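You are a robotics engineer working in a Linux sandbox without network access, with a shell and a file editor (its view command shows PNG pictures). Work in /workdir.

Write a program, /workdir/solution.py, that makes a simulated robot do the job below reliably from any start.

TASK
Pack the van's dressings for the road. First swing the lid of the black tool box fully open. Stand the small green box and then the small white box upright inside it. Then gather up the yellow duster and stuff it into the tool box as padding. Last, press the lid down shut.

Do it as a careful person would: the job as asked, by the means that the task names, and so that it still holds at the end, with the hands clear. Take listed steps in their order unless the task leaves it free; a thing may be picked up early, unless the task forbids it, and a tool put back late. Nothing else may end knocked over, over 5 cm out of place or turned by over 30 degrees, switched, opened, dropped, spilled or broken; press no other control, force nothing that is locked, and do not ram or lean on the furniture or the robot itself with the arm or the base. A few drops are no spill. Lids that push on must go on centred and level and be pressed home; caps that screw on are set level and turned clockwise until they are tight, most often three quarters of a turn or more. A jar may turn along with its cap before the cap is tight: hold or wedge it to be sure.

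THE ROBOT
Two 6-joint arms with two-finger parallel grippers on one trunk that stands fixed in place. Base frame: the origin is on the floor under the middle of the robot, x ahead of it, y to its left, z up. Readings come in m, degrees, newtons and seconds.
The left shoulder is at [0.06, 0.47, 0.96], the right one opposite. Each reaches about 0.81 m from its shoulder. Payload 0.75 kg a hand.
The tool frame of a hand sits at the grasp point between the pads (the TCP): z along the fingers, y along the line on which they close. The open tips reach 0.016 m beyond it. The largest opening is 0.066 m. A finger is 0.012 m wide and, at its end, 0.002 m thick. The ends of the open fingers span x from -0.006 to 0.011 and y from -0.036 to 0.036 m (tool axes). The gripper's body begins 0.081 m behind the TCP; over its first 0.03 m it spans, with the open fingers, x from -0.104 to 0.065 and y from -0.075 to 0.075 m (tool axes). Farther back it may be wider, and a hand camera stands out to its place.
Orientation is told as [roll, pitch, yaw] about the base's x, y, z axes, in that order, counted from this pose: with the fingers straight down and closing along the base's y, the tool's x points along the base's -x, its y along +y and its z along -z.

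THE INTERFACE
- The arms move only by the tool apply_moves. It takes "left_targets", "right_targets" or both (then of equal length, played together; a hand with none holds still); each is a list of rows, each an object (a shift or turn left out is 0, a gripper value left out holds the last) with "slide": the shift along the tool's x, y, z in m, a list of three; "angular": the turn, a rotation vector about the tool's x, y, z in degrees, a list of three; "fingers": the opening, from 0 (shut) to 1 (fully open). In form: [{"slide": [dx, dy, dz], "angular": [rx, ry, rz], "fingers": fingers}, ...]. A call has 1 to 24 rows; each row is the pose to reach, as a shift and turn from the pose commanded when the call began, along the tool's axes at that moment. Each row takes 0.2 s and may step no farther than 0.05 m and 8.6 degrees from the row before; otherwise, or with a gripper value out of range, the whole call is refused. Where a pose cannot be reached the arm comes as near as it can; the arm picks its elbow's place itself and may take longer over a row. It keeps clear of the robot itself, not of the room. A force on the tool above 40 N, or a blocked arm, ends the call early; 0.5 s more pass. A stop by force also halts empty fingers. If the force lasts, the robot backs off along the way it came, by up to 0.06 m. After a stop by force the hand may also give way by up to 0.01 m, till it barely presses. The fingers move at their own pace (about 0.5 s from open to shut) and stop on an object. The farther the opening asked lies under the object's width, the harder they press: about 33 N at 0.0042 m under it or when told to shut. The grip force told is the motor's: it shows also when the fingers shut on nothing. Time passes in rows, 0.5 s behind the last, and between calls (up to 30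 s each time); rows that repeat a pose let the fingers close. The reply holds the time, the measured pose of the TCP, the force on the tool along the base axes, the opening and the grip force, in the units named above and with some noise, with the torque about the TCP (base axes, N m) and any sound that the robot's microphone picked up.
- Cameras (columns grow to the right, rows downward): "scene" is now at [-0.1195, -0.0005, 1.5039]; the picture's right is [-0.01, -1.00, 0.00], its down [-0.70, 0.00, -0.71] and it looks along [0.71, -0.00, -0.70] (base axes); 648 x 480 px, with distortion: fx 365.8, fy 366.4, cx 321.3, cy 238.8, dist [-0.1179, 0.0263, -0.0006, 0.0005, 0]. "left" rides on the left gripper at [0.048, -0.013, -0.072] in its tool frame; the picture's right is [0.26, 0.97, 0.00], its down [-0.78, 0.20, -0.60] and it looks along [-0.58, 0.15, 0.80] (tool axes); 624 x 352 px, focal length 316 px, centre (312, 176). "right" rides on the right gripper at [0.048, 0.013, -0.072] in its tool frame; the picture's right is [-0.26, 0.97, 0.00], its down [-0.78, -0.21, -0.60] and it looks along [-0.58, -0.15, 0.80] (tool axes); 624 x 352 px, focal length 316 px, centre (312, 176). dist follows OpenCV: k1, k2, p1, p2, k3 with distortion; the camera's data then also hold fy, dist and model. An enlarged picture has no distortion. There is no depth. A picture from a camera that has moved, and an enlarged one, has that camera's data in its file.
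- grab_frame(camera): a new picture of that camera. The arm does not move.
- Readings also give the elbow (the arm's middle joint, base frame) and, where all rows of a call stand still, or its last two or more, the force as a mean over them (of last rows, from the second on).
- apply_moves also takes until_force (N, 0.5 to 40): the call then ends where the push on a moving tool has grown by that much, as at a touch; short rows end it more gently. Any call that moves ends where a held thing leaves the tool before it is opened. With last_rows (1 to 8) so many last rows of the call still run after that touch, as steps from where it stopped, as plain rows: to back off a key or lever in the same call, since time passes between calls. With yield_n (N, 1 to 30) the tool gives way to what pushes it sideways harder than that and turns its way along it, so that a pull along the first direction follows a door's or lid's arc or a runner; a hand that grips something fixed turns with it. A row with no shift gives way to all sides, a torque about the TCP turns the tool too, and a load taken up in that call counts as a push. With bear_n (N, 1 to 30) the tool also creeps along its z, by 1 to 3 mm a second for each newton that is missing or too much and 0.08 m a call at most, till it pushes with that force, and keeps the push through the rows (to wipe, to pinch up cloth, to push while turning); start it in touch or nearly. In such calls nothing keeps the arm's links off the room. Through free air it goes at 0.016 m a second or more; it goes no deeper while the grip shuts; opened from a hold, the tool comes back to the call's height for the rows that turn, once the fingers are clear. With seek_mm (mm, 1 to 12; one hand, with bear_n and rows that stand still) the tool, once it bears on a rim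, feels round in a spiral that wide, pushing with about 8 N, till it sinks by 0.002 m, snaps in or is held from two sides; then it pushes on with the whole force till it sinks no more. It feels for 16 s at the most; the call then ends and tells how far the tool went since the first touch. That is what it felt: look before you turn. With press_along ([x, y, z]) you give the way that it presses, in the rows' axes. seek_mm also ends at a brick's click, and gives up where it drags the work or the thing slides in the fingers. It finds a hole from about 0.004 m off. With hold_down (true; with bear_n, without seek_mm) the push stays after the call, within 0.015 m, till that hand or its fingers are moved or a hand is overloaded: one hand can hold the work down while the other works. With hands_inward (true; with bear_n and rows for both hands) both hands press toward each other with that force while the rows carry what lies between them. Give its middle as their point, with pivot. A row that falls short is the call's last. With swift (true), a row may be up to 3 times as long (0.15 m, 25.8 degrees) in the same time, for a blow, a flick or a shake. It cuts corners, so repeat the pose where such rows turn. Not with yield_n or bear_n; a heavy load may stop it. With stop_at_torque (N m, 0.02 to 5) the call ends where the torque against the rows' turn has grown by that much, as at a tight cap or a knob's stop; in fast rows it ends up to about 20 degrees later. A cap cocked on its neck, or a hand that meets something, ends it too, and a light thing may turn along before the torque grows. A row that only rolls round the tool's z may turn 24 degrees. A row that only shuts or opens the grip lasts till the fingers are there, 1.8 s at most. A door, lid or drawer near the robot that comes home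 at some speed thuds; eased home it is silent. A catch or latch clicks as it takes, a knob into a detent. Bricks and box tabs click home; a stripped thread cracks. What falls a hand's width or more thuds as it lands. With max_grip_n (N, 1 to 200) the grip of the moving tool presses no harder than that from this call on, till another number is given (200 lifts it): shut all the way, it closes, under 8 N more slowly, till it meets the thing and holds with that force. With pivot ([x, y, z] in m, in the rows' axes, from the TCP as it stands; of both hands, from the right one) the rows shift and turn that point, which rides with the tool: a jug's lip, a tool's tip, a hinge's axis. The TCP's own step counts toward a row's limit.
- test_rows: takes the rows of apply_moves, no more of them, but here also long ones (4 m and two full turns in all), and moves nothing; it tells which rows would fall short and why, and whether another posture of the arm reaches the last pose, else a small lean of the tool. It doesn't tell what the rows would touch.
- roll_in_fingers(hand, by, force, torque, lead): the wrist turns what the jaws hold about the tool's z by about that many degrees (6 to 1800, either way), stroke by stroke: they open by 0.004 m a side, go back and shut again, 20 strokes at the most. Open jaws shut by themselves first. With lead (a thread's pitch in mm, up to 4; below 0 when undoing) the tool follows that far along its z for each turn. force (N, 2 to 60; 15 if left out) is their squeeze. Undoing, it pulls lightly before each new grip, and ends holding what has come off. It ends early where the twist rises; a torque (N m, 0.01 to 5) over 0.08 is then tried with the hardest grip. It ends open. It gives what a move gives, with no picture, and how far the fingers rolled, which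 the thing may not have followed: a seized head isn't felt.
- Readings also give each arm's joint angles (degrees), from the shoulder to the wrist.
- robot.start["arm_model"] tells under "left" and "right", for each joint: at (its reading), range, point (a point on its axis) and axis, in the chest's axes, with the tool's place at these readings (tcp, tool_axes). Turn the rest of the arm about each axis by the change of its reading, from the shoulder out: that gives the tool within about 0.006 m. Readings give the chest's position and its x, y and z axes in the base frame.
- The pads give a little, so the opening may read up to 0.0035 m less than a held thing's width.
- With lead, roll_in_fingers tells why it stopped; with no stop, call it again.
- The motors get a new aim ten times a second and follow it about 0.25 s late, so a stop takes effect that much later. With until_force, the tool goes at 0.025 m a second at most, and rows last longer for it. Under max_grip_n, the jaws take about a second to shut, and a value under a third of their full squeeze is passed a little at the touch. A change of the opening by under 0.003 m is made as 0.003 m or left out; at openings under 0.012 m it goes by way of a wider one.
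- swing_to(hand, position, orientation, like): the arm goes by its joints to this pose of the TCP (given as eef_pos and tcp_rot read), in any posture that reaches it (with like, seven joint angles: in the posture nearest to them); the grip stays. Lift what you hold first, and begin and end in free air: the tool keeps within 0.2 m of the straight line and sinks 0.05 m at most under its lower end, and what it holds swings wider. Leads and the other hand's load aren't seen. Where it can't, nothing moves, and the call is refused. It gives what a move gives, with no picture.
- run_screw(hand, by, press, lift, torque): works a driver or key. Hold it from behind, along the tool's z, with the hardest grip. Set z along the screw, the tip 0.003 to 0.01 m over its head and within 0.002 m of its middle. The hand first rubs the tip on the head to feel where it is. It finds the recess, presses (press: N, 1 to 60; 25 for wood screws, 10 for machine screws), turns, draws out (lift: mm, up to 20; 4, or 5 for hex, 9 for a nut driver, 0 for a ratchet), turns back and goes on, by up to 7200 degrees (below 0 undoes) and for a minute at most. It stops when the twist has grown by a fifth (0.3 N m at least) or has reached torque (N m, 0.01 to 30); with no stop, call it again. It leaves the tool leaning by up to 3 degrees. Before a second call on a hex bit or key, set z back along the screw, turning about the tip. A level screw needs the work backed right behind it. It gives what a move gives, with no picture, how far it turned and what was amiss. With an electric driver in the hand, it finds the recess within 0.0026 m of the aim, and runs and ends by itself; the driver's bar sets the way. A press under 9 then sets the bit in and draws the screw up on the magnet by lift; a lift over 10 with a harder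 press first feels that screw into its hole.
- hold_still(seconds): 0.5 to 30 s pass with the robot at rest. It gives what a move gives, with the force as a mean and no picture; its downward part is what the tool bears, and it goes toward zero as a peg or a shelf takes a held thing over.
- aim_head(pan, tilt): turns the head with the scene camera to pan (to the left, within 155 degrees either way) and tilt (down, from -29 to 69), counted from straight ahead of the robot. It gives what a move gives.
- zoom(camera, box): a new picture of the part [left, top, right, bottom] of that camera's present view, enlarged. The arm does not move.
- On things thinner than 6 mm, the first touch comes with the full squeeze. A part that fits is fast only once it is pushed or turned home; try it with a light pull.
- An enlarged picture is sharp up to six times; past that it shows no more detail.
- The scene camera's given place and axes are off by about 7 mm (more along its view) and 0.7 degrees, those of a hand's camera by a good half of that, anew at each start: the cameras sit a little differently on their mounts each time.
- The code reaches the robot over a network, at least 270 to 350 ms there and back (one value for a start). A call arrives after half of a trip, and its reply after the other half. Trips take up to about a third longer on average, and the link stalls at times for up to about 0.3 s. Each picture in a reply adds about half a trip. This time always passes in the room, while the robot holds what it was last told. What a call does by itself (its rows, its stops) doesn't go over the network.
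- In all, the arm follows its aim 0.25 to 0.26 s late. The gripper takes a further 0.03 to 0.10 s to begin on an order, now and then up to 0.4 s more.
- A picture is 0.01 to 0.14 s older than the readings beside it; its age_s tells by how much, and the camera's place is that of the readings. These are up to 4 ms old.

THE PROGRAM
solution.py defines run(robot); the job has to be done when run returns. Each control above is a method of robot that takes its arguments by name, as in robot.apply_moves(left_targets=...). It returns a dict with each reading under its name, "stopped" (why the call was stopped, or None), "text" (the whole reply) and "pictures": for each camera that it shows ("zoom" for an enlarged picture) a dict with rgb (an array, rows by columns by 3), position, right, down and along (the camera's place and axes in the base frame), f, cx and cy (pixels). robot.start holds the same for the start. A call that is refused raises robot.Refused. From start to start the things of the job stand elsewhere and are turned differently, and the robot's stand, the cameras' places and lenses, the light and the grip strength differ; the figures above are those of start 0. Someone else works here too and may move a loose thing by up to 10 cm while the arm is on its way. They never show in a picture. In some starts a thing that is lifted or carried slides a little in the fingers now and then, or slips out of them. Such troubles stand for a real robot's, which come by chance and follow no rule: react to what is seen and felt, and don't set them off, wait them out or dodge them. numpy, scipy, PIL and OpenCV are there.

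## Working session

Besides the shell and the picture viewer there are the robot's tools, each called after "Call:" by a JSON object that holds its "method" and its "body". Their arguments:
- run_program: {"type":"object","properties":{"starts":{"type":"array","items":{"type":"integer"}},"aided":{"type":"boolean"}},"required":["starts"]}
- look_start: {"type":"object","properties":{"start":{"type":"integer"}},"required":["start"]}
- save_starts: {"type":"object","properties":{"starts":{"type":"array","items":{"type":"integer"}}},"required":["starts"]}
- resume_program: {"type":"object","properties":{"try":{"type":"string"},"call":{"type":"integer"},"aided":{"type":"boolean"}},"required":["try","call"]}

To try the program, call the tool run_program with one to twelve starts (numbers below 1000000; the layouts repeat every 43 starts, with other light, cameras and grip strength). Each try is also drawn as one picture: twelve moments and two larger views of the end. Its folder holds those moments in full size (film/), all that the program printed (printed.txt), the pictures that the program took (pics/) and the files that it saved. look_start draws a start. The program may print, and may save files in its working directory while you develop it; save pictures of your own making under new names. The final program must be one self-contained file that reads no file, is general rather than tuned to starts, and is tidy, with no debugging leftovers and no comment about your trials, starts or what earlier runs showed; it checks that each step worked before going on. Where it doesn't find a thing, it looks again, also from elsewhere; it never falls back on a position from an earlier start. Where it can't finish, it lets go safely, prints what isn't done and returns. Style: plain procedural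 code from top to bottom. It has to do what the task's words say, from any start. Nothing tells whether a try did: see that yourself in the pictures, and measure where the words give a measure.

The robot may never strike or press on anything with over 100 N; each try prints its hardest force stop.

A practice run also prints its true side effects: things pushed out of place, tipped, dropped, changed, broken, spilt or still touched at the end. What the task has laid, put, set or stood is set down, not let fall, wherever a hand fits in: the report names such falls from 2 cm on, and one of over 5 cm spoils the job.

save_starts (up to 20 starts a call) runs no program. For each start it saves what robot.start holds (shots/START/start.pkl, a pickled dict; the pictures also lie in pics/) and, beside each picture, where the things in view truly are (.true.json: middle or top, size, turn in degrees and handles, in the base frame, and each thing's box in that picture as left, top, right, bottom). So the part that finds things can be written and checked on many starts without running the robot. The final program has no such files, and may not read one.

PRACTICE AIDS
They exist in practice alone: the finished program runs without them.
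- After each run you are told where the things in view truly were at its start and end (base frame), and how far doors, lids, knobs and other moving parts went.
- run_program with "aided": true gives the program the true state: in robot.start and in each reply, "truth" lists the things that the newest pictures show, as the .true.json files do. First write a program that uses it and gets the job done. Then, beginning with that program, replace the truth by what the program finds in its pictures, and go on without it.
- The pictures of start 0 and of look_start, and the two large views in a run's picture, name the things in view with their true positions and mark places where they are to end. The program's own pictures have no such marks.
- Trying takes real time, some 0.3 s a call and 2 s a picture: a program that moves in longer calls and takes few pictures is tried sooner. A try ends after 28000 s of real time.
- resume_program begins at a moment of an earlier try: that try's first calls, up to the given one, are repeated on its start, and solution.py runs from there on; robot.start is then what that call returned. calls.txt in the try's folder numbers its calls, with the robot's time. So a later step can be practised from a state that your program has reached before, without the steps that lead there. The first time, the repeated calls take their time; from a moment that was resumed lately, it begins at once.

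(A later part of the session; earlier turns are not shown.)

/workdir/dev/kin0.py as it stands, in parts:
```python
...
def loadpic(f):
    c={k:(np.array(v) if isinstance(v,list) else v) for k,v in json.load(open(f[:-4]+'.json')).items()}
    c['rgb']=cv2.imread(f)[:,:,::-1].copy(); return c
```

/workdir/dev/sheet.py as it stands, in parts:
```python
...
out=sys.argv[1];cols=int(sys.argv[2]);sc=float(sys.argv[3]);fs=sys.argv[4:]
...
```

```bash
cd /workdir && cat src/g_steps.py; cat dev/mk.sh dev/dbg.py dev/aided.py
```

```text
# ---------------------------------------------------------------- the steps

def attempts(job, count, what):
    """Count the tries at a step; later ones choose their poses with more variety."""
    for attempt in range(count):
        job["variety"] = 0.003 * attempt
        yield attempt
    raise Failed(what)


def park(job, side, lid_angles=()):
    """Send an arm home, clear of the lid also at angles to which it may have swung."""
    blocks = obstacles(job) + [b for angle in lid_angles for b in lid_blocks(job["box"], angle)]
    if stride(job[side]["q"], HOME) > 0.01 and not travel(job, side, HOME, blocks):
        travel(job, side, HOME, blocks)


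def approach(job, plan, opening, **options):
    """Bring the plan's arm to its first pose, with the other arm out of the way."""
    if plan["room"] < 0:
        return False
    side = plan["side"]
    park(job, "left" if side == "right" else "right")
    if abs(opening - job[side]["opening"]) > 0.002:
        set_fingers(job, side, opening)
    return travel(job, side, joints_for(side, *plan["poses"][0]), **options) and settle(job, side)


def open_lid(job):
    for attempt in attempts(job, 5, "the lid is not fully open"):
        if job["lid"] > rad(102):
            return
        if job["lid"] < rad(85):
            plan = plan_lid_push(job, np.linspace(job["lid"], rad(86 + 3 * attempt), 3))
            if approach(job, plan, 0.0):
                slide_through(job, plan["side"], plan["poses"][1:], 0.014)
                slide_through(job, plan["side"], plan["poses"][::-1], 0.035)
                park(job, plan["side"], [rad(87), LID_OPEN])
        else:
            distance = min(0.2 * (LID_OPEN - job["lid"]) + 0.005, job["box"][0] - job["box_stood"][0] + 0.04)
            if distance < 0.004:
                return
            plan = plan_box_drag(job, distance)
            if approach(job, plan, 0.0):
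                slide_through(job, plan["side"], plan["poses"][1:], 0.008)
                back = shifted(plan["poses"][-1], (0.035, 0, 0))
                slide_through(job, plan["side"], [back, shifted(back, 0.06 * UP)])
                job["box"][0] -= distance
        for side in SHOULDER:
            park(job, side)
        see_box(job)


def holds_carton(job, side):
    return 0.033 < grip_width(job, side) < 0.047


def pick_pose(carton, pick):
    return grip_poses(carton_top(carton), carton["axes"], pick["point"], pick["axes"])


def take_carton(job, name, pick):
    """Look at the carton from close by, grip it and lift it a little."""
    side = pick["side"]
    pose = pick_pose(job["cartons"][name], pick)
    if not approach(job, {**pick, "poses": [shifted(pose, own=LOOK)]}, pick["opening"]):
        return False
    planned = pose
    if not see_carton(job, name, side):
        return False
    pose = pick_pose(job["cartons"][name], pick)
    if np.linalg.norm(pose[0] - planned[0]) > 0.02 or Rotation.from_matrix(pose[1].T @ planned[1]).magnitude() > rad(15):
        return False
    if slide_through(job, side, [shifted(pose, own=(0, 0, -0.04))]) and settle(job, side) \
            and slide_through(job, side, [pose], 0.008) and settle(job, side):
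        set_fingers(job, side, 0.0, max_grip_n=12)
        if holds_carton(job, side) and slide_through(job, side, [shifted(pose, 0.04 * UP)]):
            return holds_carton(job, side)
    set_fingers(job, side, pick["opening"])
    slide_through(job, side, [shifted(pose, own=(0, 0, -0.06))])
    return False


def stand_carton(job, name, plan):
    """Carry the held carton to its place, set it down by feel, let go and rise."""
    side, pick = plan["side"], plan["pick"]
    balls = carton_balls(CARTONS[name])
    balls[:, :3] = (balls[:, :3] - UP * CARTONS[name][2] / 2 - pick["point"]) @ pick["held"]
    load = {"balls": balls, "hangs": False}
    pose = plan["poses"][-1]
    if not (approach(job, plan, 0.0, blocks=obstacles(job, [name]), load=load, pace=0.025)
            and slide_through(job, side, [shifted(pose, 0.035 * UP)]) and settle(job, side)
            and slide_through(job, side, [shifted(pose, 0.014 * UP)])):
        return False
    for _ in range(3):
        slide_through(job, side, [shifted(pose, -0.012 * UP)], 0.005, until_force=6)
        if pose_now(job, side)[0][2] < pose[0][2] + 0.008:
            break
    set_fingers(job, side, RELEASE)
    job["cartons"][name] = plan["carton"]
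    slide_through(job, side, plan["poses"][1::-1])
    return True


def pack_carton(job, name):
    for _ in attempts(job, 8, f"the {name} box does not stand in the tool box"):
        find_carton(job, name)
        plan = plan_transfer(job, name)
        if plan["room"] < 0 or not take_carton(job, name, plan["pick"]) or not stand_carton(job, name, plan):
            continue
        if see_carton(job, name, plan["side"]) and stands_in_box(job, name):
            return


def stands_in_box(job, name):
    return np.all(np.abs(in_box_frame(job["box"], job["cartons"][name]["centre"])[:2]) < BOX_HALF)


CLOTH = {"balls": np.array([(0, 0, -0.06, 0.035), (0, 0, -0.12, 0.04), (0, 0, -0.18, 0.035)]), "hangs": True}


def holds_cloth(job, side):
    return grip_width(job, side) > 0.0008


def take_duster(job, side, point, force):
    """Press the open fingertips on the cloth, pinch up a fold and lift it till it hangs."""
    plan = plan_duster_lift(job, side, point)
    if not approach(job, plan, WIDEST):
        return False
    above, touch = plan["poses"][:2]
    slide_through(job, side, [shifted(touch, 0.008 * UP)])
    if point[2] > TABLE_Z - 0.01:
        send(job, side, [job[side]["sent"]] * 10, bear_n=force)
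        job[side]["opening"] = 0.0
        send(job, side, [job[side]["sent"]] * 7, bear_n=force, max_grip_n=200)
        take_over(job, side)
    else:
        set_fingers(job, side, 0.0, max_grip_n=200)
    if holds_cloth(job, side):
        return slide_through(job, side, plan["poses"][2:], 0.02) and holds_cloth(job, side)
    slide_through(job, side, [above])
    return False


def lower_duster(job, plan):
    side = plan["side"]
    if not approach(job, plan, 0.0, load=CLOTH, pace=0.025) or not holds_cloth(job, side):
        return False
    call(job, "hold_still", seconds=1)
    slide_through(job, side, plan["poses"][1:], 0.012)
    set_fingers(job, side, 0.04)
    slide_through(job, side, plan["poses"][-2:0:-1], 0.015)
    return True


def pack_duster(job):
    for attempt in attempts(job, 6, "the duster is not in the tool box"):
        for side in SHOULDER:
            park(job, side)
        see_box(job)
        point = find_duster(job)
        if point is None:
            return
        if take_duster(job, "left", point, 16 + 4 * attempt):
            plan = plan_duster_drop(job, "left")
            lower_duster(job, plan)
            call(job, "grab_frame", camera="left")


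def lower_lid(job, attempt):
    """Push the lid past its balance; where no finger fits behind it, draw it that far first."""
    push = plan_lid_push(job, np.linspace(job["lid"], min(rad(52), job["lid"] - rad(15)), 4))
    pinch = plan_lid_pinch(job, np.linspace(job["lid"], LID_POISED - rad(2 * attempt), 3))
    if push["room"] > 0.015 or job["lid"] < rad(80) or push["room"] > pinch["room"]:
        if approach(job, push, 0.0):
            slide_through(job, push["side"], push["poses"][1:], 0.016)
            job["lid"] = 0.0
    elif approach(job, pinch, RELEASE):
        side, poses = pinch["side"], pinch["poses"]
        slide_through(job, side, poses[1:2], 0.015)
        settle(job, side)
        set_fingers(job, side, 0.0, max_grip_n=6)
        slide_through(job, side, poses[2:-1], 0.014)
        settle(job, side)
        set_fingers(job, side, 0.036)
        slide_through(job, side, poses[-1:])
        job["lid"] = LID_POISED


def press_lid(job, force):
    plan = plan_lid_press(job)
    if not approach(job, plan, 0.0):
        return False
    side, (above, touch) = plan["side"], plan["poses"]
    slide_through(job, side, [shifted(touch, 0.004 * UP)], 0.012)
    send(job, side, [job[side]["sent"]] * 18, bear_n=force, press_along=(-touch[1][2]).tolist())
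    take_over(job, side)
    slide_through(job, side, [above])
    return job["clicked"]


def shut_lid(job):
    job["clicked"], force = False, 18
    for attempt in attempts(job, 7, "the lid is not pressed shut"):
        for side in SHOULDER:
            park(job, side)
        see_box(job)
        if job["lid"] > rad(25):
            lower_lid(job, attempt)
        elif press_lid(job, force):
            return
        else:
            force = 30


def run(robot):
    job = {"robot": robot, "reply": robot.start, "left": {"opening": WIDEST}, "right": {"opening": WIDEST},
           "cartons": {}, "clicked": False, "variety": 0.0, "random": np.random.default_rng(0)}
    try:
        for side in SHOULDER:
            take_over(job, side)
        survey(job)
        open_lid(job)
        job["end"] = choose_end(job)
        for name in CARTONS:
            pack_carton(job, name)
        pack_duster(job)
        shut_lid(job)
    except Failed as failure:
        print("Not done:", failure)
    for side in SHOULDER:
        park(job, side)
    see_box(job)
#!/bin/bash
cd /workdir; cat src/[a-e]_*.py src/g_*.py dev/dbg.py dev/aided.py "$@" > solution.py


# ---- development only
import pickle, time
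_LOG = []
_call = call
def call(job, control, **arguments):
    r = _call(job, control, **arguments)
    d = {k: v for k, v in r.items() if k != 'pictures'}
    side = arguments.get('hand') or ('left' if 'left_targets' in arguments else 'right' if 'right_targets' in arguments else None)
    d.update(tag=control, side=side, args={k: v for k, v in arguments.items() if 'targets' not in k},
             want={s: job[s].get('q') for s in ('left', 'right')}, slack={s: job[s].get('slack') for s in ('left', 'right')},
             trim={s: job[s].get('trim') for s in ('left', 'right')}, note=list(_NOTES), cpu=time.process_time(),
             rows=len(arguments.get(f'{side}_targets', [])),
             world=pickle.loads(pickle.dumps({k: job.get(k) for k in ('box', 'lid', 'cartons', 'back')})))
    _NOTES.clear()
    _LOG.append(d)
    pickle.dump(_LOG, open('log.pkl', 'wb'))
    if 'truth' in r: job['truth'] = r['truth']
    return r
_NOTES = []
def note(*a):
    _NOTES.append(' '.join(str(np.round(x, 3)) if isinstance(x, (float, np.ndarray, np.floating)) else str(x) for x in a))
def use_truth(job):
    T = {}
    for t in job.get('truth') or job['robot'].start['truth']:
        if t['name'] == 'tool box' and 'centre' not in t: continue
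        T[t['name']] = t
    if 'tool box' in T: b = T['tool box']; job['box'] = np.array([b['centre'][0], b['centre'][1], rad(b['yaw'])])
    if 'tool box lid' in T: job['lid'] = rad(T['tool box lid']['now'])
    if 'van duster' in T and 'back' not in job: job['back'] = T['van duster']['centre'][0] + 0.182
    for n, k in (('green', 'bandage box'), ('white', 'gauze box')):
        if k in T: job['cartons'][n] = {'centre': np.array(T[k]['centre']), 'axes': turn(2, rad(T[k]['yaw'])), 'size': CARTONS[n]}
    return T

# ---- aided stand-ins for perception
def project(c, P):
    d = np.asarray(P, float) - c['position']; z = d @ c['along']; x = d @ c['right'] / z; y = d @ c['down'] / z
    if 'dist' in c:
        k1, k2, p1, p2, k3 = c['dist']; r2 = x * x + y * y; g = 1 + k1 * r2 + k2 * r2 * r2
        x, y = x * g, y * g
    return np.stack([c['cx'] + c['f'] * x, c['cy'] + c.get('fy', c['f']) * y], -1)
def zoom_on(job, P, half):
    u, v = project(job['view'], P)
    return call(job, 'zoom', camera='scene', box=[int(max(u - half * 1.35, 0)), int(max(v - half, 0)), int(min(u + half * 1.35, 648)), int(min(v + half, 480))])['pictures']['zoom']
def survey(job):
    call(job, 'aim_head', pan=0, tilt=68); call(job, 'grab_frame', camera='scene')
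    call(job, 'aim_head', pan=0, tilt=50)
    job['view'] = call(job, 'grab_frame', camera='scene')['pictures']['scene']
    job['truth'] = job['truth'] + [t for t in job['robot'].start['truth'] if t['name'] not in [u['name'] for u in job['truth']]]
    use_truth(job); job['box_stood'] = job['box'].copy()
    see_box(job)
def see_box(job):
    zoom_on(job, box_point(job['box'], [0, 0, .13]), 125)
    c = job['cartons']; job['cartons'] = {}; use_truth(job); job['cartons'] = c
def truth_carton(job, name):
    k = {'green': 'bandage box', 'white': 'gauze box'}[name]
    for t in job['truth']:
        if t['name'] == k:
            if t['tilt'] > 20: raise Failed('tipped ' + name)
            old = job['cartons'].get(name); yaw = rad(t['yaw'])
            if old is not None and turn(2, yaw)[:, 0] @ old['axes'][:, 0] < 0: yaw += np.pi
            job['cartons'][name] = {'centre': np.array(t['centre']), 'axes': turn(2, yaw), 'size': CARTONS[name]}
            return True
    return False
def see_carton(job, name, side):
    call(job, 'grab_frame', camera=side); return truth_carton(job, name) or True
def find_carton(job, name):
    zoom_on(job, job['cartons'][name]['centre'], 70); truth_carton(job, name)
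def find_duster(job):
    job['view'] = call(job, 'grab_frame', camera='scene')['pictures']['scene']
    T = [t for t in job['truth'] if t['name'] == 'van duster']
    if not T: return None
    note(T[0])
    c = np.array(T[0]['centre'])
    if np.all(np.abs(in_box_frame(job['box'], c)[:2]) < BOX_HALF): return None
    return np.array([c[0], c[1], TABLE_Z])
def _wrap(name):
    f = globals()[name]
    def g(job, *a, **k):
        t = time.process_time(); r = f(job, *a, **k)
        if isinstance(r, dict): note(name, *[x for x in a if isinstance(x, str)], r.get('side'), 'room', r['room'], 'pick', r.get('pick', {}).get('room'), 'cpu %.1f' % (time.process_time() - t))
        elif not (name == 'travel' and r): note(name, '->', r)
        return r
    globals()[name] = g
for _n in 'plan_lid_push plan_lid_pinch plan_lid_press plan_box_drag plan_duster_lift choose_end take_carton stand_carton take_duster lower_duster press_lid travel'.split(): _wrap(_n)
_take = take_carton
def take_carton(job, name, pick):
    note('TAKE', name, pick['side'], 'room', pick['room']); return _take(job, name, pick)
_stand = stand_carton
def stand_carton(job, name, plan):
    note('STAND', name, 'room', plan['room'], plan['carton']['centre']); return _stand(job, name, plan)
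```

```bash
cd /workdir && ls runs/013_start30 runs/013_start30/pics && cat runs/013_start30/pics/004_scene.json; cat dev/lay.py dev/kin0.py dev/sheet.py dev/exp3.py; python3 -c "
import json
print(json.dumps(json.load(open('shots/0/pics/000_scene.true.json')))[:3000])"
```

```text
runs/013_start30:
calls.txt
film
film.png
log.pkl
pics
printed.txt
solution.py

runs/013_start30/pics:
000_left.json
000_left.png
000_right.json
000_right.png
000_scene.json
000_scene.png
004_scene.json
004_scene.png
006_scene.json
006_scene.png
007_zoom.json
007_zoom.png
021_zoom.json
021_zoom.png
033_zoom.json
033_zoom.png
034_zoom.json
034_zoom.png
040_right.json
040_right.png
044_right.json
044_right.png
047_zoom.json
047_zoom.png
068_zoom.json
068_zoom.png
088_zoom.json
088_zoom.png
106_zoom.json
106_zoom.png
114_zoom.json
114_zoom.png
{"position": [-0.147, 0.0001, 1.4734], "right": [0.0014, -1.0, 0.0], "down": [-0.9271, -0.0013, -0.3748], "along": [0.3748, 0.0005, -0.9271], "f": 383.7, "cx": 321.3, "cy": 238.8, "fy": 384.3, "dist": [-0.1179, 0.0263, -0.0006, 0.0005, 0], "model": "radial", "age_s": 0.027}import json,pickle,numpy as np
def truth_world(things,S,world=None):
    T={}
    for t in things:
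        if t['name']=='tool box' and 'centre' not in t: continue
        T[t['name']]=t
    w=world if world is not None else {'cartons':{}}
    if 'tool box' in T: b=T['tool box']; w['box']=np.array([b['centre'][0],b['centre'][1],np.radians(b['yaw'])])
    if 'tool box lid' in T: w['lid']=np.radians(T['tool box lid']['now'])
    if 'van duster' in T and 'back' not in w: w['back']=T['van duster']['centre'][0]+0.182; w['duster']=np.array(T['van duster']['centre'])
    for n,k in (('green','bandage box'),('white','gauze box')):
        if k in T: w['cartons'][n]={'centre':np.array(T[k]['centre']),'axes':S.turn(2,np.radians(T[k]['yaw'])),'size':S.CARTONS[n]}
    return w
def things_of(i):
    return [t for c in ['left','right','scene'] for t in json.load(open(f'/workdir/shots/{i}/pics/000_{c}.true.json'))['things']]
def load_src(*names):
    import types,glob
    S=types.ModuleType('S')
    for f in sorted(glob.glob('/workdir/src/?_*.py')):
        if not names or f.split('/')[-1][0] in names: exec(compile(open(f).read(),f,'exec'),S.__dict__)
    return S
import numpy as np, json, cv2, pickle
from base0 import *
def Rx(a): return rv([a,0,0])
def Ry(a): return rv([0,a,0])
def Rz(a): return rv([0,0,a])
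def frames(side,j):
    s=1 if side=='right' else -1
    q=np.radians([s*j[0],j[1],j[3],s*j[4],j[5],s*j[6]])
    sh=np.array([.06,-s*.47,.96])
    U=Rz(q[0])@Ry(q[1]); el=sh+U@[.06,0,.3]
    F=U@Ry(q[2]-np.pi/2); w=el+F@[.3,0,0]
    L=F@Rx(q[3]); H=L@Ry(q[4]); T=H@Rx(q[5])@np.array([[0,0,1],[0,1,0],[-1,0,0.]])
    return dict(U=(sh,U),F=(el,F),L=(w,L),H=(w,H),T=(w+0.1997*H[:,0],T))
def loadpic(f):
    c={k:(np.array(v) if isinstance(v,list) else v) for k,v in json.load(open(f[:-4]+'.json')).items()}
    c['rgb']=cv2.imread(f)[:,:,::-1].copy(); return c
import sys,cv2,numpy as np
out=sys.argv[1];cols=int(sys.argv[2]);sc=float(sys.argv[3]);fs=sys.argv[4:]
ims=[]
for f in fs:
    im=cv2.imread(f); im=cv2.resize(im,None,fx=sc,fy=sc,interpolation=cv2.INTER_AREA if sc<1 else cv2.INTER_CUBIC)
    cv2.putText(im,f[-30:],(3,12),0,0.4,(0,0,255),1)
    ims.append(im)
H=max(i.shape[0] for i in ims);W=max(i.shape[1] for i in ims)
rows=(len(ims)+cols-1)//cols
S=np.zeros((rows*H,cols*W,3),np.uint8)
for k,im in enumerate(ims): S[k//cols*H:k//cols*H+im.shape[0],k%cols*W:k%cols*W+im.shape[1]]=im
cv2.imwrite(out,S)

def run(robot):
    job = {"robot": robot, "reply": robot.start, "left": {"opening": WIDEST}, "right": {"opening": WIDEST},
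           "cartons": {}, "clicked": False, "variety": 0.0, "random": np.random.default_rng(0)}
    try:
        for side in SHOULDER: take_over(job, side)
        survey(job)
        open_lid(job)
        zoom_on(job, [job['back'] - .2, -.3, .9], 85)
        park(job, 'left')
        for k, name in enumerate(CARTONS):
            job['end'] = 1
            picks = sorted(rate_picks(job, 'right', name), key=lambda p: -p['score'])
            pick = picks[int(job['box'][0] * 1000 + k) % 12]
            if approach(job, {**pick, 'poses': [shifted(pick_pose(job['cartons'][name], pick), own=LOOK)]}, WIDEST):
                call(job, 'grab_frame', camera='right')
        shut_lid(job)
    except Failed as failure:
        print("Not done:", failure)
{"time_s": 0.0, "things": [{"name": "tool box lid", "centre": [0.363, 0.076, 1.12], "handles": [[0.419, 0.029, 1.204]], "moves": "turns", "axis": [-0.65, -0.76, 0.0], "pivot": [0.362, 0.077, 1.004], "now": 68.0, "shut_open": [0.0, 105.0], "box": [198, 109, 410, 311]}, {"name": "bandage box", "centre": [0.404, -0.296, 0.912], "size": [0.066, 0.04, 0.065], "yaw": -122.0, "tilt": 0, "foot_top_z": [0.88, 0.945], "box": [436, 245, 478, 288]}, {"name": "gauze box", "centre": [0.35, -0.454, 0.92], "size": [0.066, 0.04, 0.08], "yaw": 109.0, "tilt": 0, "foot_top_z": [0.88, 0.96], "box": [511, 260, 562, 306]}, {"name": "van duster", "centre": [0.473, 0.35, 0.881], "corners": [[0.296, 0.244, 0.881], [0.654, 0.26, 0.881], [0.643, 0.462, 0.881], [0.284, 0.446, 0.882]], "top_z": 0.882, "own_corners": [[0.284, 0.446, 0.882], [0.296, 0.244, 0.881], [0.654, 0.26, 0.881], [0.643, 0.462, 0.881]], "lies_open": 1.0, "box": [103, 201, 222, 321]}, {"name": "tool box", "centre": [0.443, 0.008, 0.941], "size": [0.4, 0.208, 0.123], "yaw": 50.0, "tilt": 0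, "foot_top_z": [0.88, 1.003], "box": [226, 223, 426, 336]}, {"name": "torch", "centre": [0.42, 0.55, 0.902], "size": [0.167, 0.044, 0.044], "yaw": -70.0, "tilt": 0, "foot_top_z": [0.88, 0.924], "handles": [[0.411, 0.572, 0.898]], "box": [46, 243, 122, 280]}, {"name": "gate key", "centre": [0.641, -0.405, 1.25], "size": [0.047, 0.008, 0.116], "yaw": -90.0, "tilt": 0, "foot_top_z": [1.192, 1.308], "box": [499, 41, 537, 99]}, {"name": "loading list board", "centre": [0.641, 0.4, 1.242], "size": [0.17, 0.01, 0.265], "yaw": -90.0, "tilt": 0, "foot_top_z": [1.109, 1.374], "box": [60, -2, 189, 134]}, {"name": "kiosk key", "centre": [0.641, -0.33, 1.25], "size": [0.047, 0.008, 0.116], "yaw": -90.0, "tilt": 0, "foot_top_z": [1.192, 1.308], "box": [467, 40, 501, 97]}, {"name": "daily check board", "centre": [0.641, 0.6, 1.242], "size": [0.17, 0.01, 0.265], "yaw": -90.0, "tilt": 0, "foot_top_z": [1.109, 1.374], "box": [-14, 2, 110, 136]}, {"name": "ramp key", "centre": [0.641, -0.255, 1.25], "size": [0.047, 0.008, 0.116], "yaw": -90.0, "tilt": 0, "foot_top_z": [1.192, 1.308], "box": [433, 38, 464, 96]}, {"name": "cleaning list board", "centre": [0.641, 0.2, 1.242], "size": [0.17, 0.01, 0.265], "yaw": -90.0, "tilt": 0, "foot_top_z": [1.109, 1.374], "box": [162, -5, 273, 130]}]}
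```

```bash
cd /workdir && python3 dev/sheet.py pics/s1.png 2 1 runs/013_start30/pics/004_scene.png runs/013_start30/pics/006_scene.png runs/013_start8/pics/004_scene.png runs/013_start8/pics/006_scene.png
```

```text
(no output)
```

View /workdir/pics/s1.png

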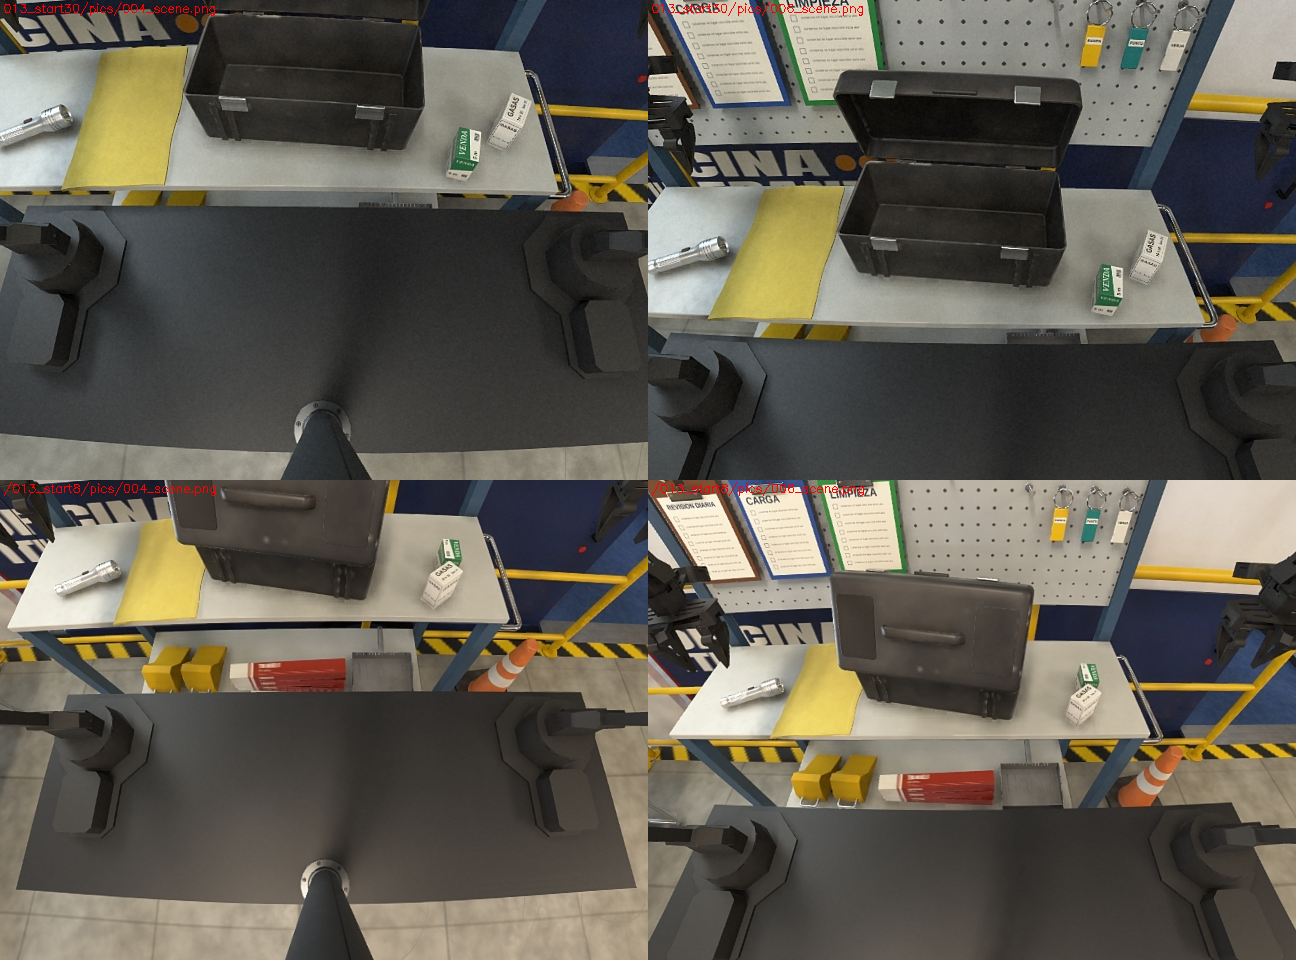

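```bash
cd /workdir && python3 dev/sheet.py pics/s1.png 4 0.62 $(ls runs/013_start*/pics/*_right.png | grep -v 000_); for r in runs/013_start*; do echo $r $(ls $r/pics/*.png | xargs -n1 basename | tr '\n' ' '); done
```

```text
runs/013_start0 000_left.png 000_right.png 000_scene.png 004_scene.png 006_scene.png 007_zoom.png 016_zoom.png 017_zoom.png 024_right.png 028_right.png 031_zoom.png 040_zoom.png
runs/013_start16 000_left.png 000_right.png 000_scene.png 004_scene.png 006_scene.png 007_zoom.png 016_zoom.png 017_zoom.png 021_right.png 023_right.png 027_zoom.png 046_zoom.png 067_zoom.png 083_zoom.png 090_zoom.png
runs/013_start23 000_left.png 000_right.png 000_scene.png 004_scene.png 006_scene.png 007_zoom.png 019_zoom.png 020_zoom.png 025_right.png 028_right.png 030_zoom.png 051_zoom.png 058_zoom.png
runs/013_start26 000_left.png 000_right.png 000_scene.png 004_scene.png 006_scene.png 007_zoom.png 016_zoom.png 017_zoom.png 022_right.png 025_right.png 027_zoom.png 039_zoom.png
runs/013_start30 000_left.png 000_right.png 000_scene.png 004_scene.png 006_scene.png 007_zoom.png 021_zoom.png 033_zoom.png 034_zoom.png 040_right.png 044_right.png 047_zoom.png 068_zoom.png 088_zoom.png 106_zoom.png 114_zoom.png
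runs/013_start31 000_left.png 000_right.png 000_scene.png 004_scene.png 006_scene.png 007_zoom.png 015_zoom.png 016_zoom.png 019_right.png 022_right.png 024_zoom.png 033_zoom.png
runs/013_start33 000_left.png 000_right.png 000_scene.png 004_scene.png 006_scene.png 007_zoom.png 017_zoom.png 018_zoom.png 024_right.png 030_right.png 033_zoom.png 040_zoom.png
runs/013_start42 000_left.png 000_right.png 000_scene.png 004_scene.png 006_scene.png 007_zoom.png 018_zoom.png 019_zoom.png 023_right.png 026_right.png 028_zoom.png 047_zoom.png 058_zoom.png
runs/013_start6 000_left.png 000_right.png 000_scene.png 004_scene.png 006_scene.png 007_zoom.png 018_zoom.png 019_zoom.png 023_right.png 028_right.png 031_zoom.png 042_zoom.png
runs/013_start8 000_left.png 000_right.png 000_scene.png 004_scene.png 006_scene.png 007_zoom.png 019_zoom.png 020_zoom.png 026_right.png 032_right.png 034_zoom.png 044_zoom.png
```

View /workdir/pics/s1.png

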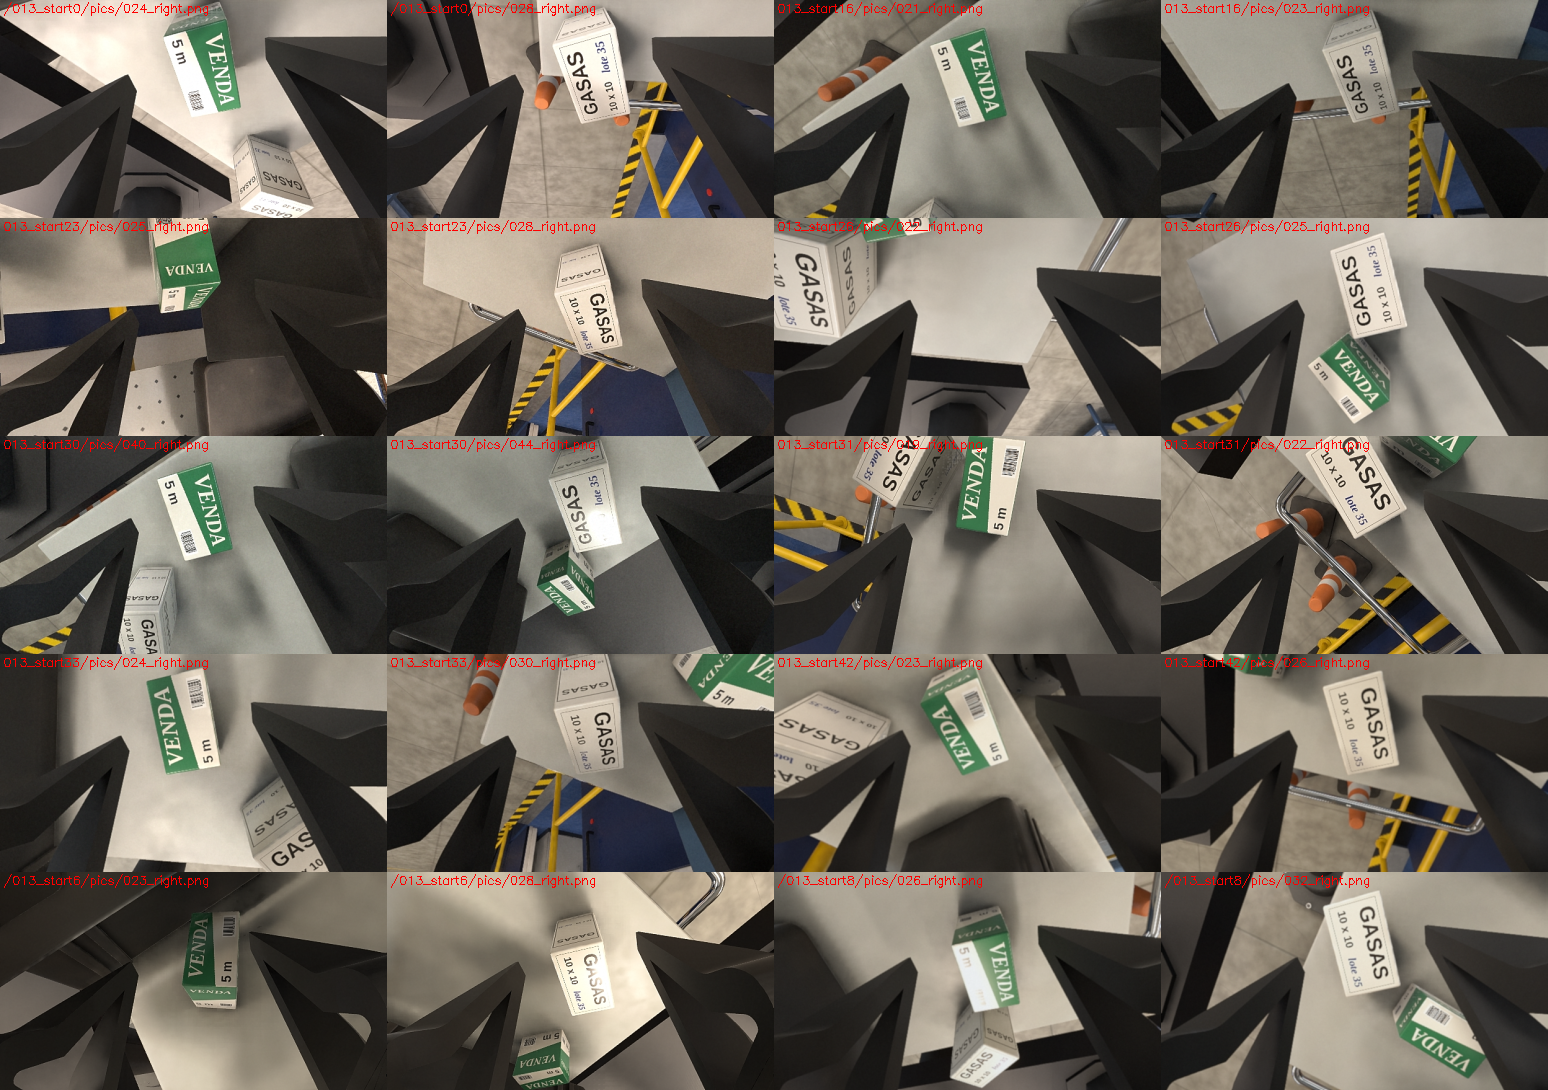

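```bash
cd /workdir && python3 dev/sheet.py pics/s1.png 3 0.8 runs/013_start0/pics/{007,016,040}_zoom.png runs/013_start8/pics/{007,019,044}_zoom.png runs/013_start33/pics/{007,017,040}_zoom.png
cat > dev/data.py <<'E'
import glob,pickle,json,os,numpy as np
from kin0 import loadpic
def run_pics(run):
    """(file, picture, truth dict by name (accumulated), log entry)"""
    L=pickle.load(open(run+'/log.pkl','rb'))
    fs=[f for f in sorted(glob.glob(run+'/pics/*.png')) if '/000_' not in f]
    es=[e for e in L if e['tag'] in('zoom','grab_frame')]
    T={}; out=[]
    for f,e in zip(fs,es):
        now={t['name']:t for t in e.get('truth',[]) if 'centre' in t}
        T={**T,**now}
        out.append((f,loadpic(f),dict(T),now,e))
    return out
E
cd dev && python3 -c "
from data import *
for f,c,T,now,e in run_pics('/workdir/runs/013_start0'): print(f[-14:],e['args'],list(now)[:6],T.get('tool box lid',{}).get('now'))
print({k:v for k,v in c.items() if k!='rgb'})
"
```

```text
/004_scene.png {'camera': 'scene'} ['tool box lid', 'bandage box', 'gauze box', 'van duster', 'tool box', 'torch'] 68.0
/006_scene.png {'camera': 'scene'} ['tool box lid', 'bandage box', 'gauze box', 'van duster', 'tool box', 'torch'] 68.0
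s/007_zoom.png {'camera': 'scene', 'box': [148, 52, 486, 302]} ['tool box lid', 'bandage box', 'gauze box', 'van duster', 'tool box', 'torch'] 68.0
s/016_zoom.png {'camera': 'scene', 'box': [148, 52, 486, 302]} ['tool box lid', 'bandage box', 'gauze box', 'van duster', 'tool box', 'torch'] 105.0
s/017_zoom.png {'camera': 'scene', 'box': [336, 127, 566, 297]} ['tool box lid', 'bandage box', 'gauze box', 'van duster', 'tool box', 'torch'] 105.0
/024_right.png {'camera': 'right'} ['tool box lid', 'bandage box', 'gauze box', 'van duster', 'tool box', 'torch'] 105.0
/028_right.png {'camera': 'right'} ['tool box lid', 'bandage box', 'gauze box', 'van duster', 'tool box', 'torch'] 105.0
s/031_zoom.png {'camera': 'scene', 'box': [148, 52, 486, 302]} ['tool box lid', 'bandage box', 'gauze box', 'van duster', 'tool box', 'torch'] 105.0
s/040_zoom.png {'camera': 'scene', 'box': [148, 52, 486, 302]} ['tool box lid', 'bandage box', 'gauze box', 'van duster', 'tool box', 'torch'] 2.4
{'position': array([-0.1247, -0.    ,  1.4959]), 'right': array([-2.e-04, -1.e+00,  0.e+00]), 'down': array([-7.662e-01,  1.000e-04, -6.425e-01]), 'along': array([ 6.425e-01, -1.000e-04, -7.662e-01]), 'f': 663.1, 'cx': 333.0, 'cy': 360.4, 'age_s': 0.047}
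```

View /workdir/pics/s1.png

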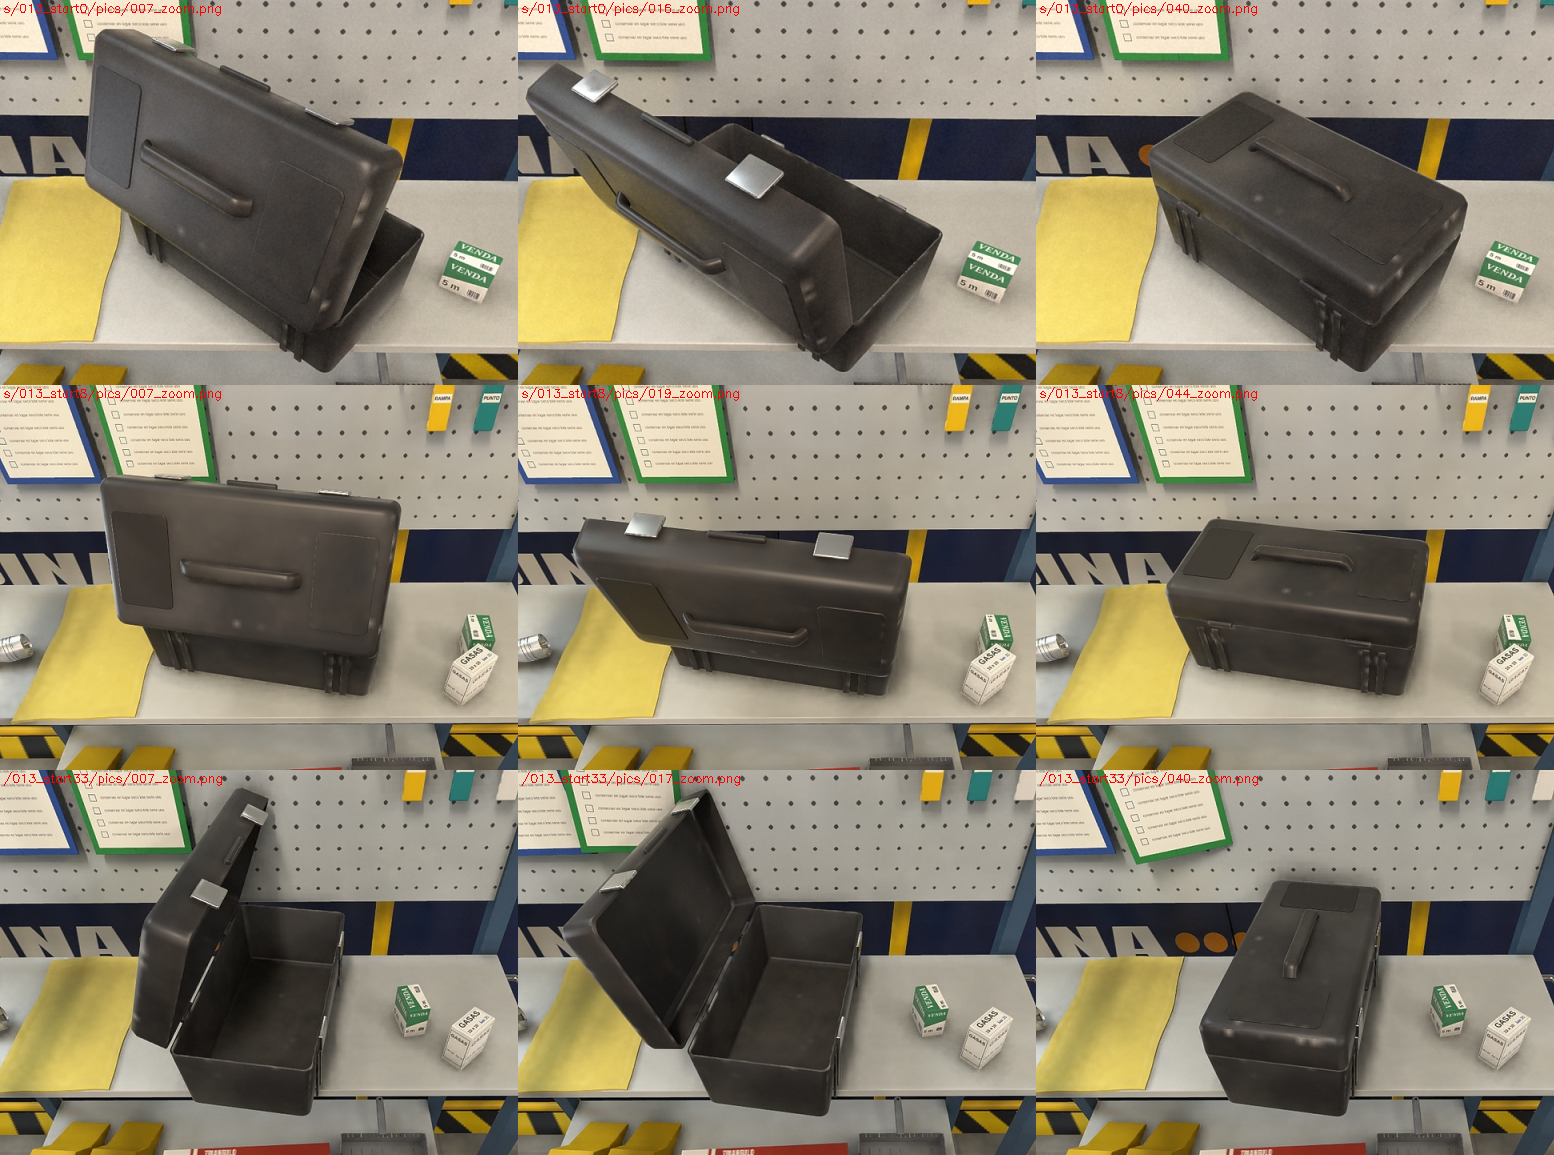

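```bash
cd /workdir && python3 dev/showlog.py runs/013_start33 | tail -30; cd dev; python3 -c "
from data import *
for f,c,T,now,e in run_pics('/workdir/runs/013_start33'): print(f[-14:],T.get('cleaning list board',{}).get('centre'),T.get('cleaning list board',{}).get('tilt'),T['tool box']['centre'],T['tool box']['yaw'],T['van duster']['centre'])
"; ls ../runs/013_start33/film
```

```text
9 ap r 12.4 [324 92 1160] e [-1 -1 -2] F [-6 -10 0] g0.0/14
10 ap r 18.1 [337 178 1187] e [-4 -18 -2] F [-12 -23 -10] g0.0/14 lid105.0 box[495 77 941]-9/0
11 ap r 20.9 [340 195 1189] e [-1 0 -1] F [-12 -22 -9] g0.0/15
12 ap r 24.8 [325 92 1158] e [1 -1 -3] F [10 16 2] g0.0/14
13 ap r 29.0 [298 -470 1154] e [-1 0 -3] F [11 1 6] g0.0/15
14 zoom scene
15 zoom scene
16 ap r 31.8 [298 -471 1154] e [-2 -1 -3] F [11 2 7] g65.9/0
17 ap r 37.5 [483 -236 1020] e .. F [-11 -7 -3] g65.9/0
18 ap r 39.3 [485 -174 995] e [0 1 0] F [-5 -5 1] g65.9/0
19 grab_frame right
20 ap r 46.1 [452 -199 1018] e [55 32 17] F [13 12 3] g65.9/0
21 ap r 51.1 [394 -232 999] e [-3 -2 -3] F [0 -2 2] g65.9/0
22 ap r 52.4 [395 -230 1001] e [-2 0 -1] F [-9 -10 -4] g65.9/0
23 grab_frame right
24 ap r 56.3 [299 -470 1154] e [0 0 -4] F [8 1 3] g65.9/0
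25 zoom scene
   # plan_lid_push left room 0.035 pick None cpu 0.4
   # plan_lid_pinch None room -1.0 pick None cpu 0.0
26 ap l 58.8 [300 469 1158] e [0 0 0] F [2 1 1] g0.0/16
27 ap l 63.1 [417 345 1158] e [0 1 -2] F [-15 -3 -5] g0.0/16
28 ap l 67.8 [386 146 1178] e [0 0 -4] F [1 1 6] g0.0/16 lid-0.0 box[495 77 942]-9/0 heard: click
29 ap l 72.4 [298 469 1154] e [-2 -1 -3] F [12 0 8] g0.0/16
30 zoom scene
   # plan_lid_press left room 0.035 pick None cpu 0.1
31 ap l 77.6 [335 34 1106] e [0 -3 -1] F [-12 21 -14] g0.0/16
32 ap l 80.4 [334 36 1077] e [0 -1 3] F [14 -22 14] g0.0/16
33 ap l 84.8 [334 38 1078] e [-1 1 3] F [11 -17 30] g0.0/15
34 sw l 85.9 [334 38 1078] e [0 0 0] F [5 -9 8] g0.0/15
35 ap l 88.3 [333 38 1104] e [-1 1 -1] F [-14 22 -14] g0.0/16
/004_scene.png None None [0.496, 0.077, 0.941] -9.0 [0.523, 0.45, 0.881]
/006_scene.png [0.691, 0.3, 1.242] 0 [0.496, 0.077, 0.941] -9.0 [0.523, 0.45, 0.881]
s/007_zoom.png [0.691, 0.3, 1.242] 0 [0.496, 0.077, 0.941] -9.0 [0.523, 0.45, 0.881]
s/017_zoom.png [0.689, 0.325, 1.244] 9 [0.495, 0.077, 0.941] -9.0 [0.523, 0.45, 0.881]
s/018_zoom.png [0.689, 0.325, 1.244] 9 [0.495, 0.077, 0.941] -9.0 [0.523, 0.45, 0.881]
/024_right.png [0.689, 0.325, 1.244] 9 [0.495, 0.077, 0.941] -9.0 [0.523, 0.45, 0.881]
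/030_right.png [0.689, 0.325, 1.244] 9 [0.495, 0.077, 0.941] -9.0 [0.523, 0.45, 0.881]
s/033_zoom.png [0.689, 0.325, 1.244] 9 [0.495, 0.077, 0.941] -9.0 [0.523, 0.45, 0.881]
s/040_zoom.png [0.689, 0.299, 1.242] 4 [0.495, 0.077, 0.942] -9.0 [0.523, 0.45, 0.881]
00_0s.png
01_4s.png
02_12s.png
03_18s.png
04_25s.png
05_37s.png
06_46s.png
07_56s.png
08_63s.png
09_72s.png
10_85s.png
11_88s.png
```

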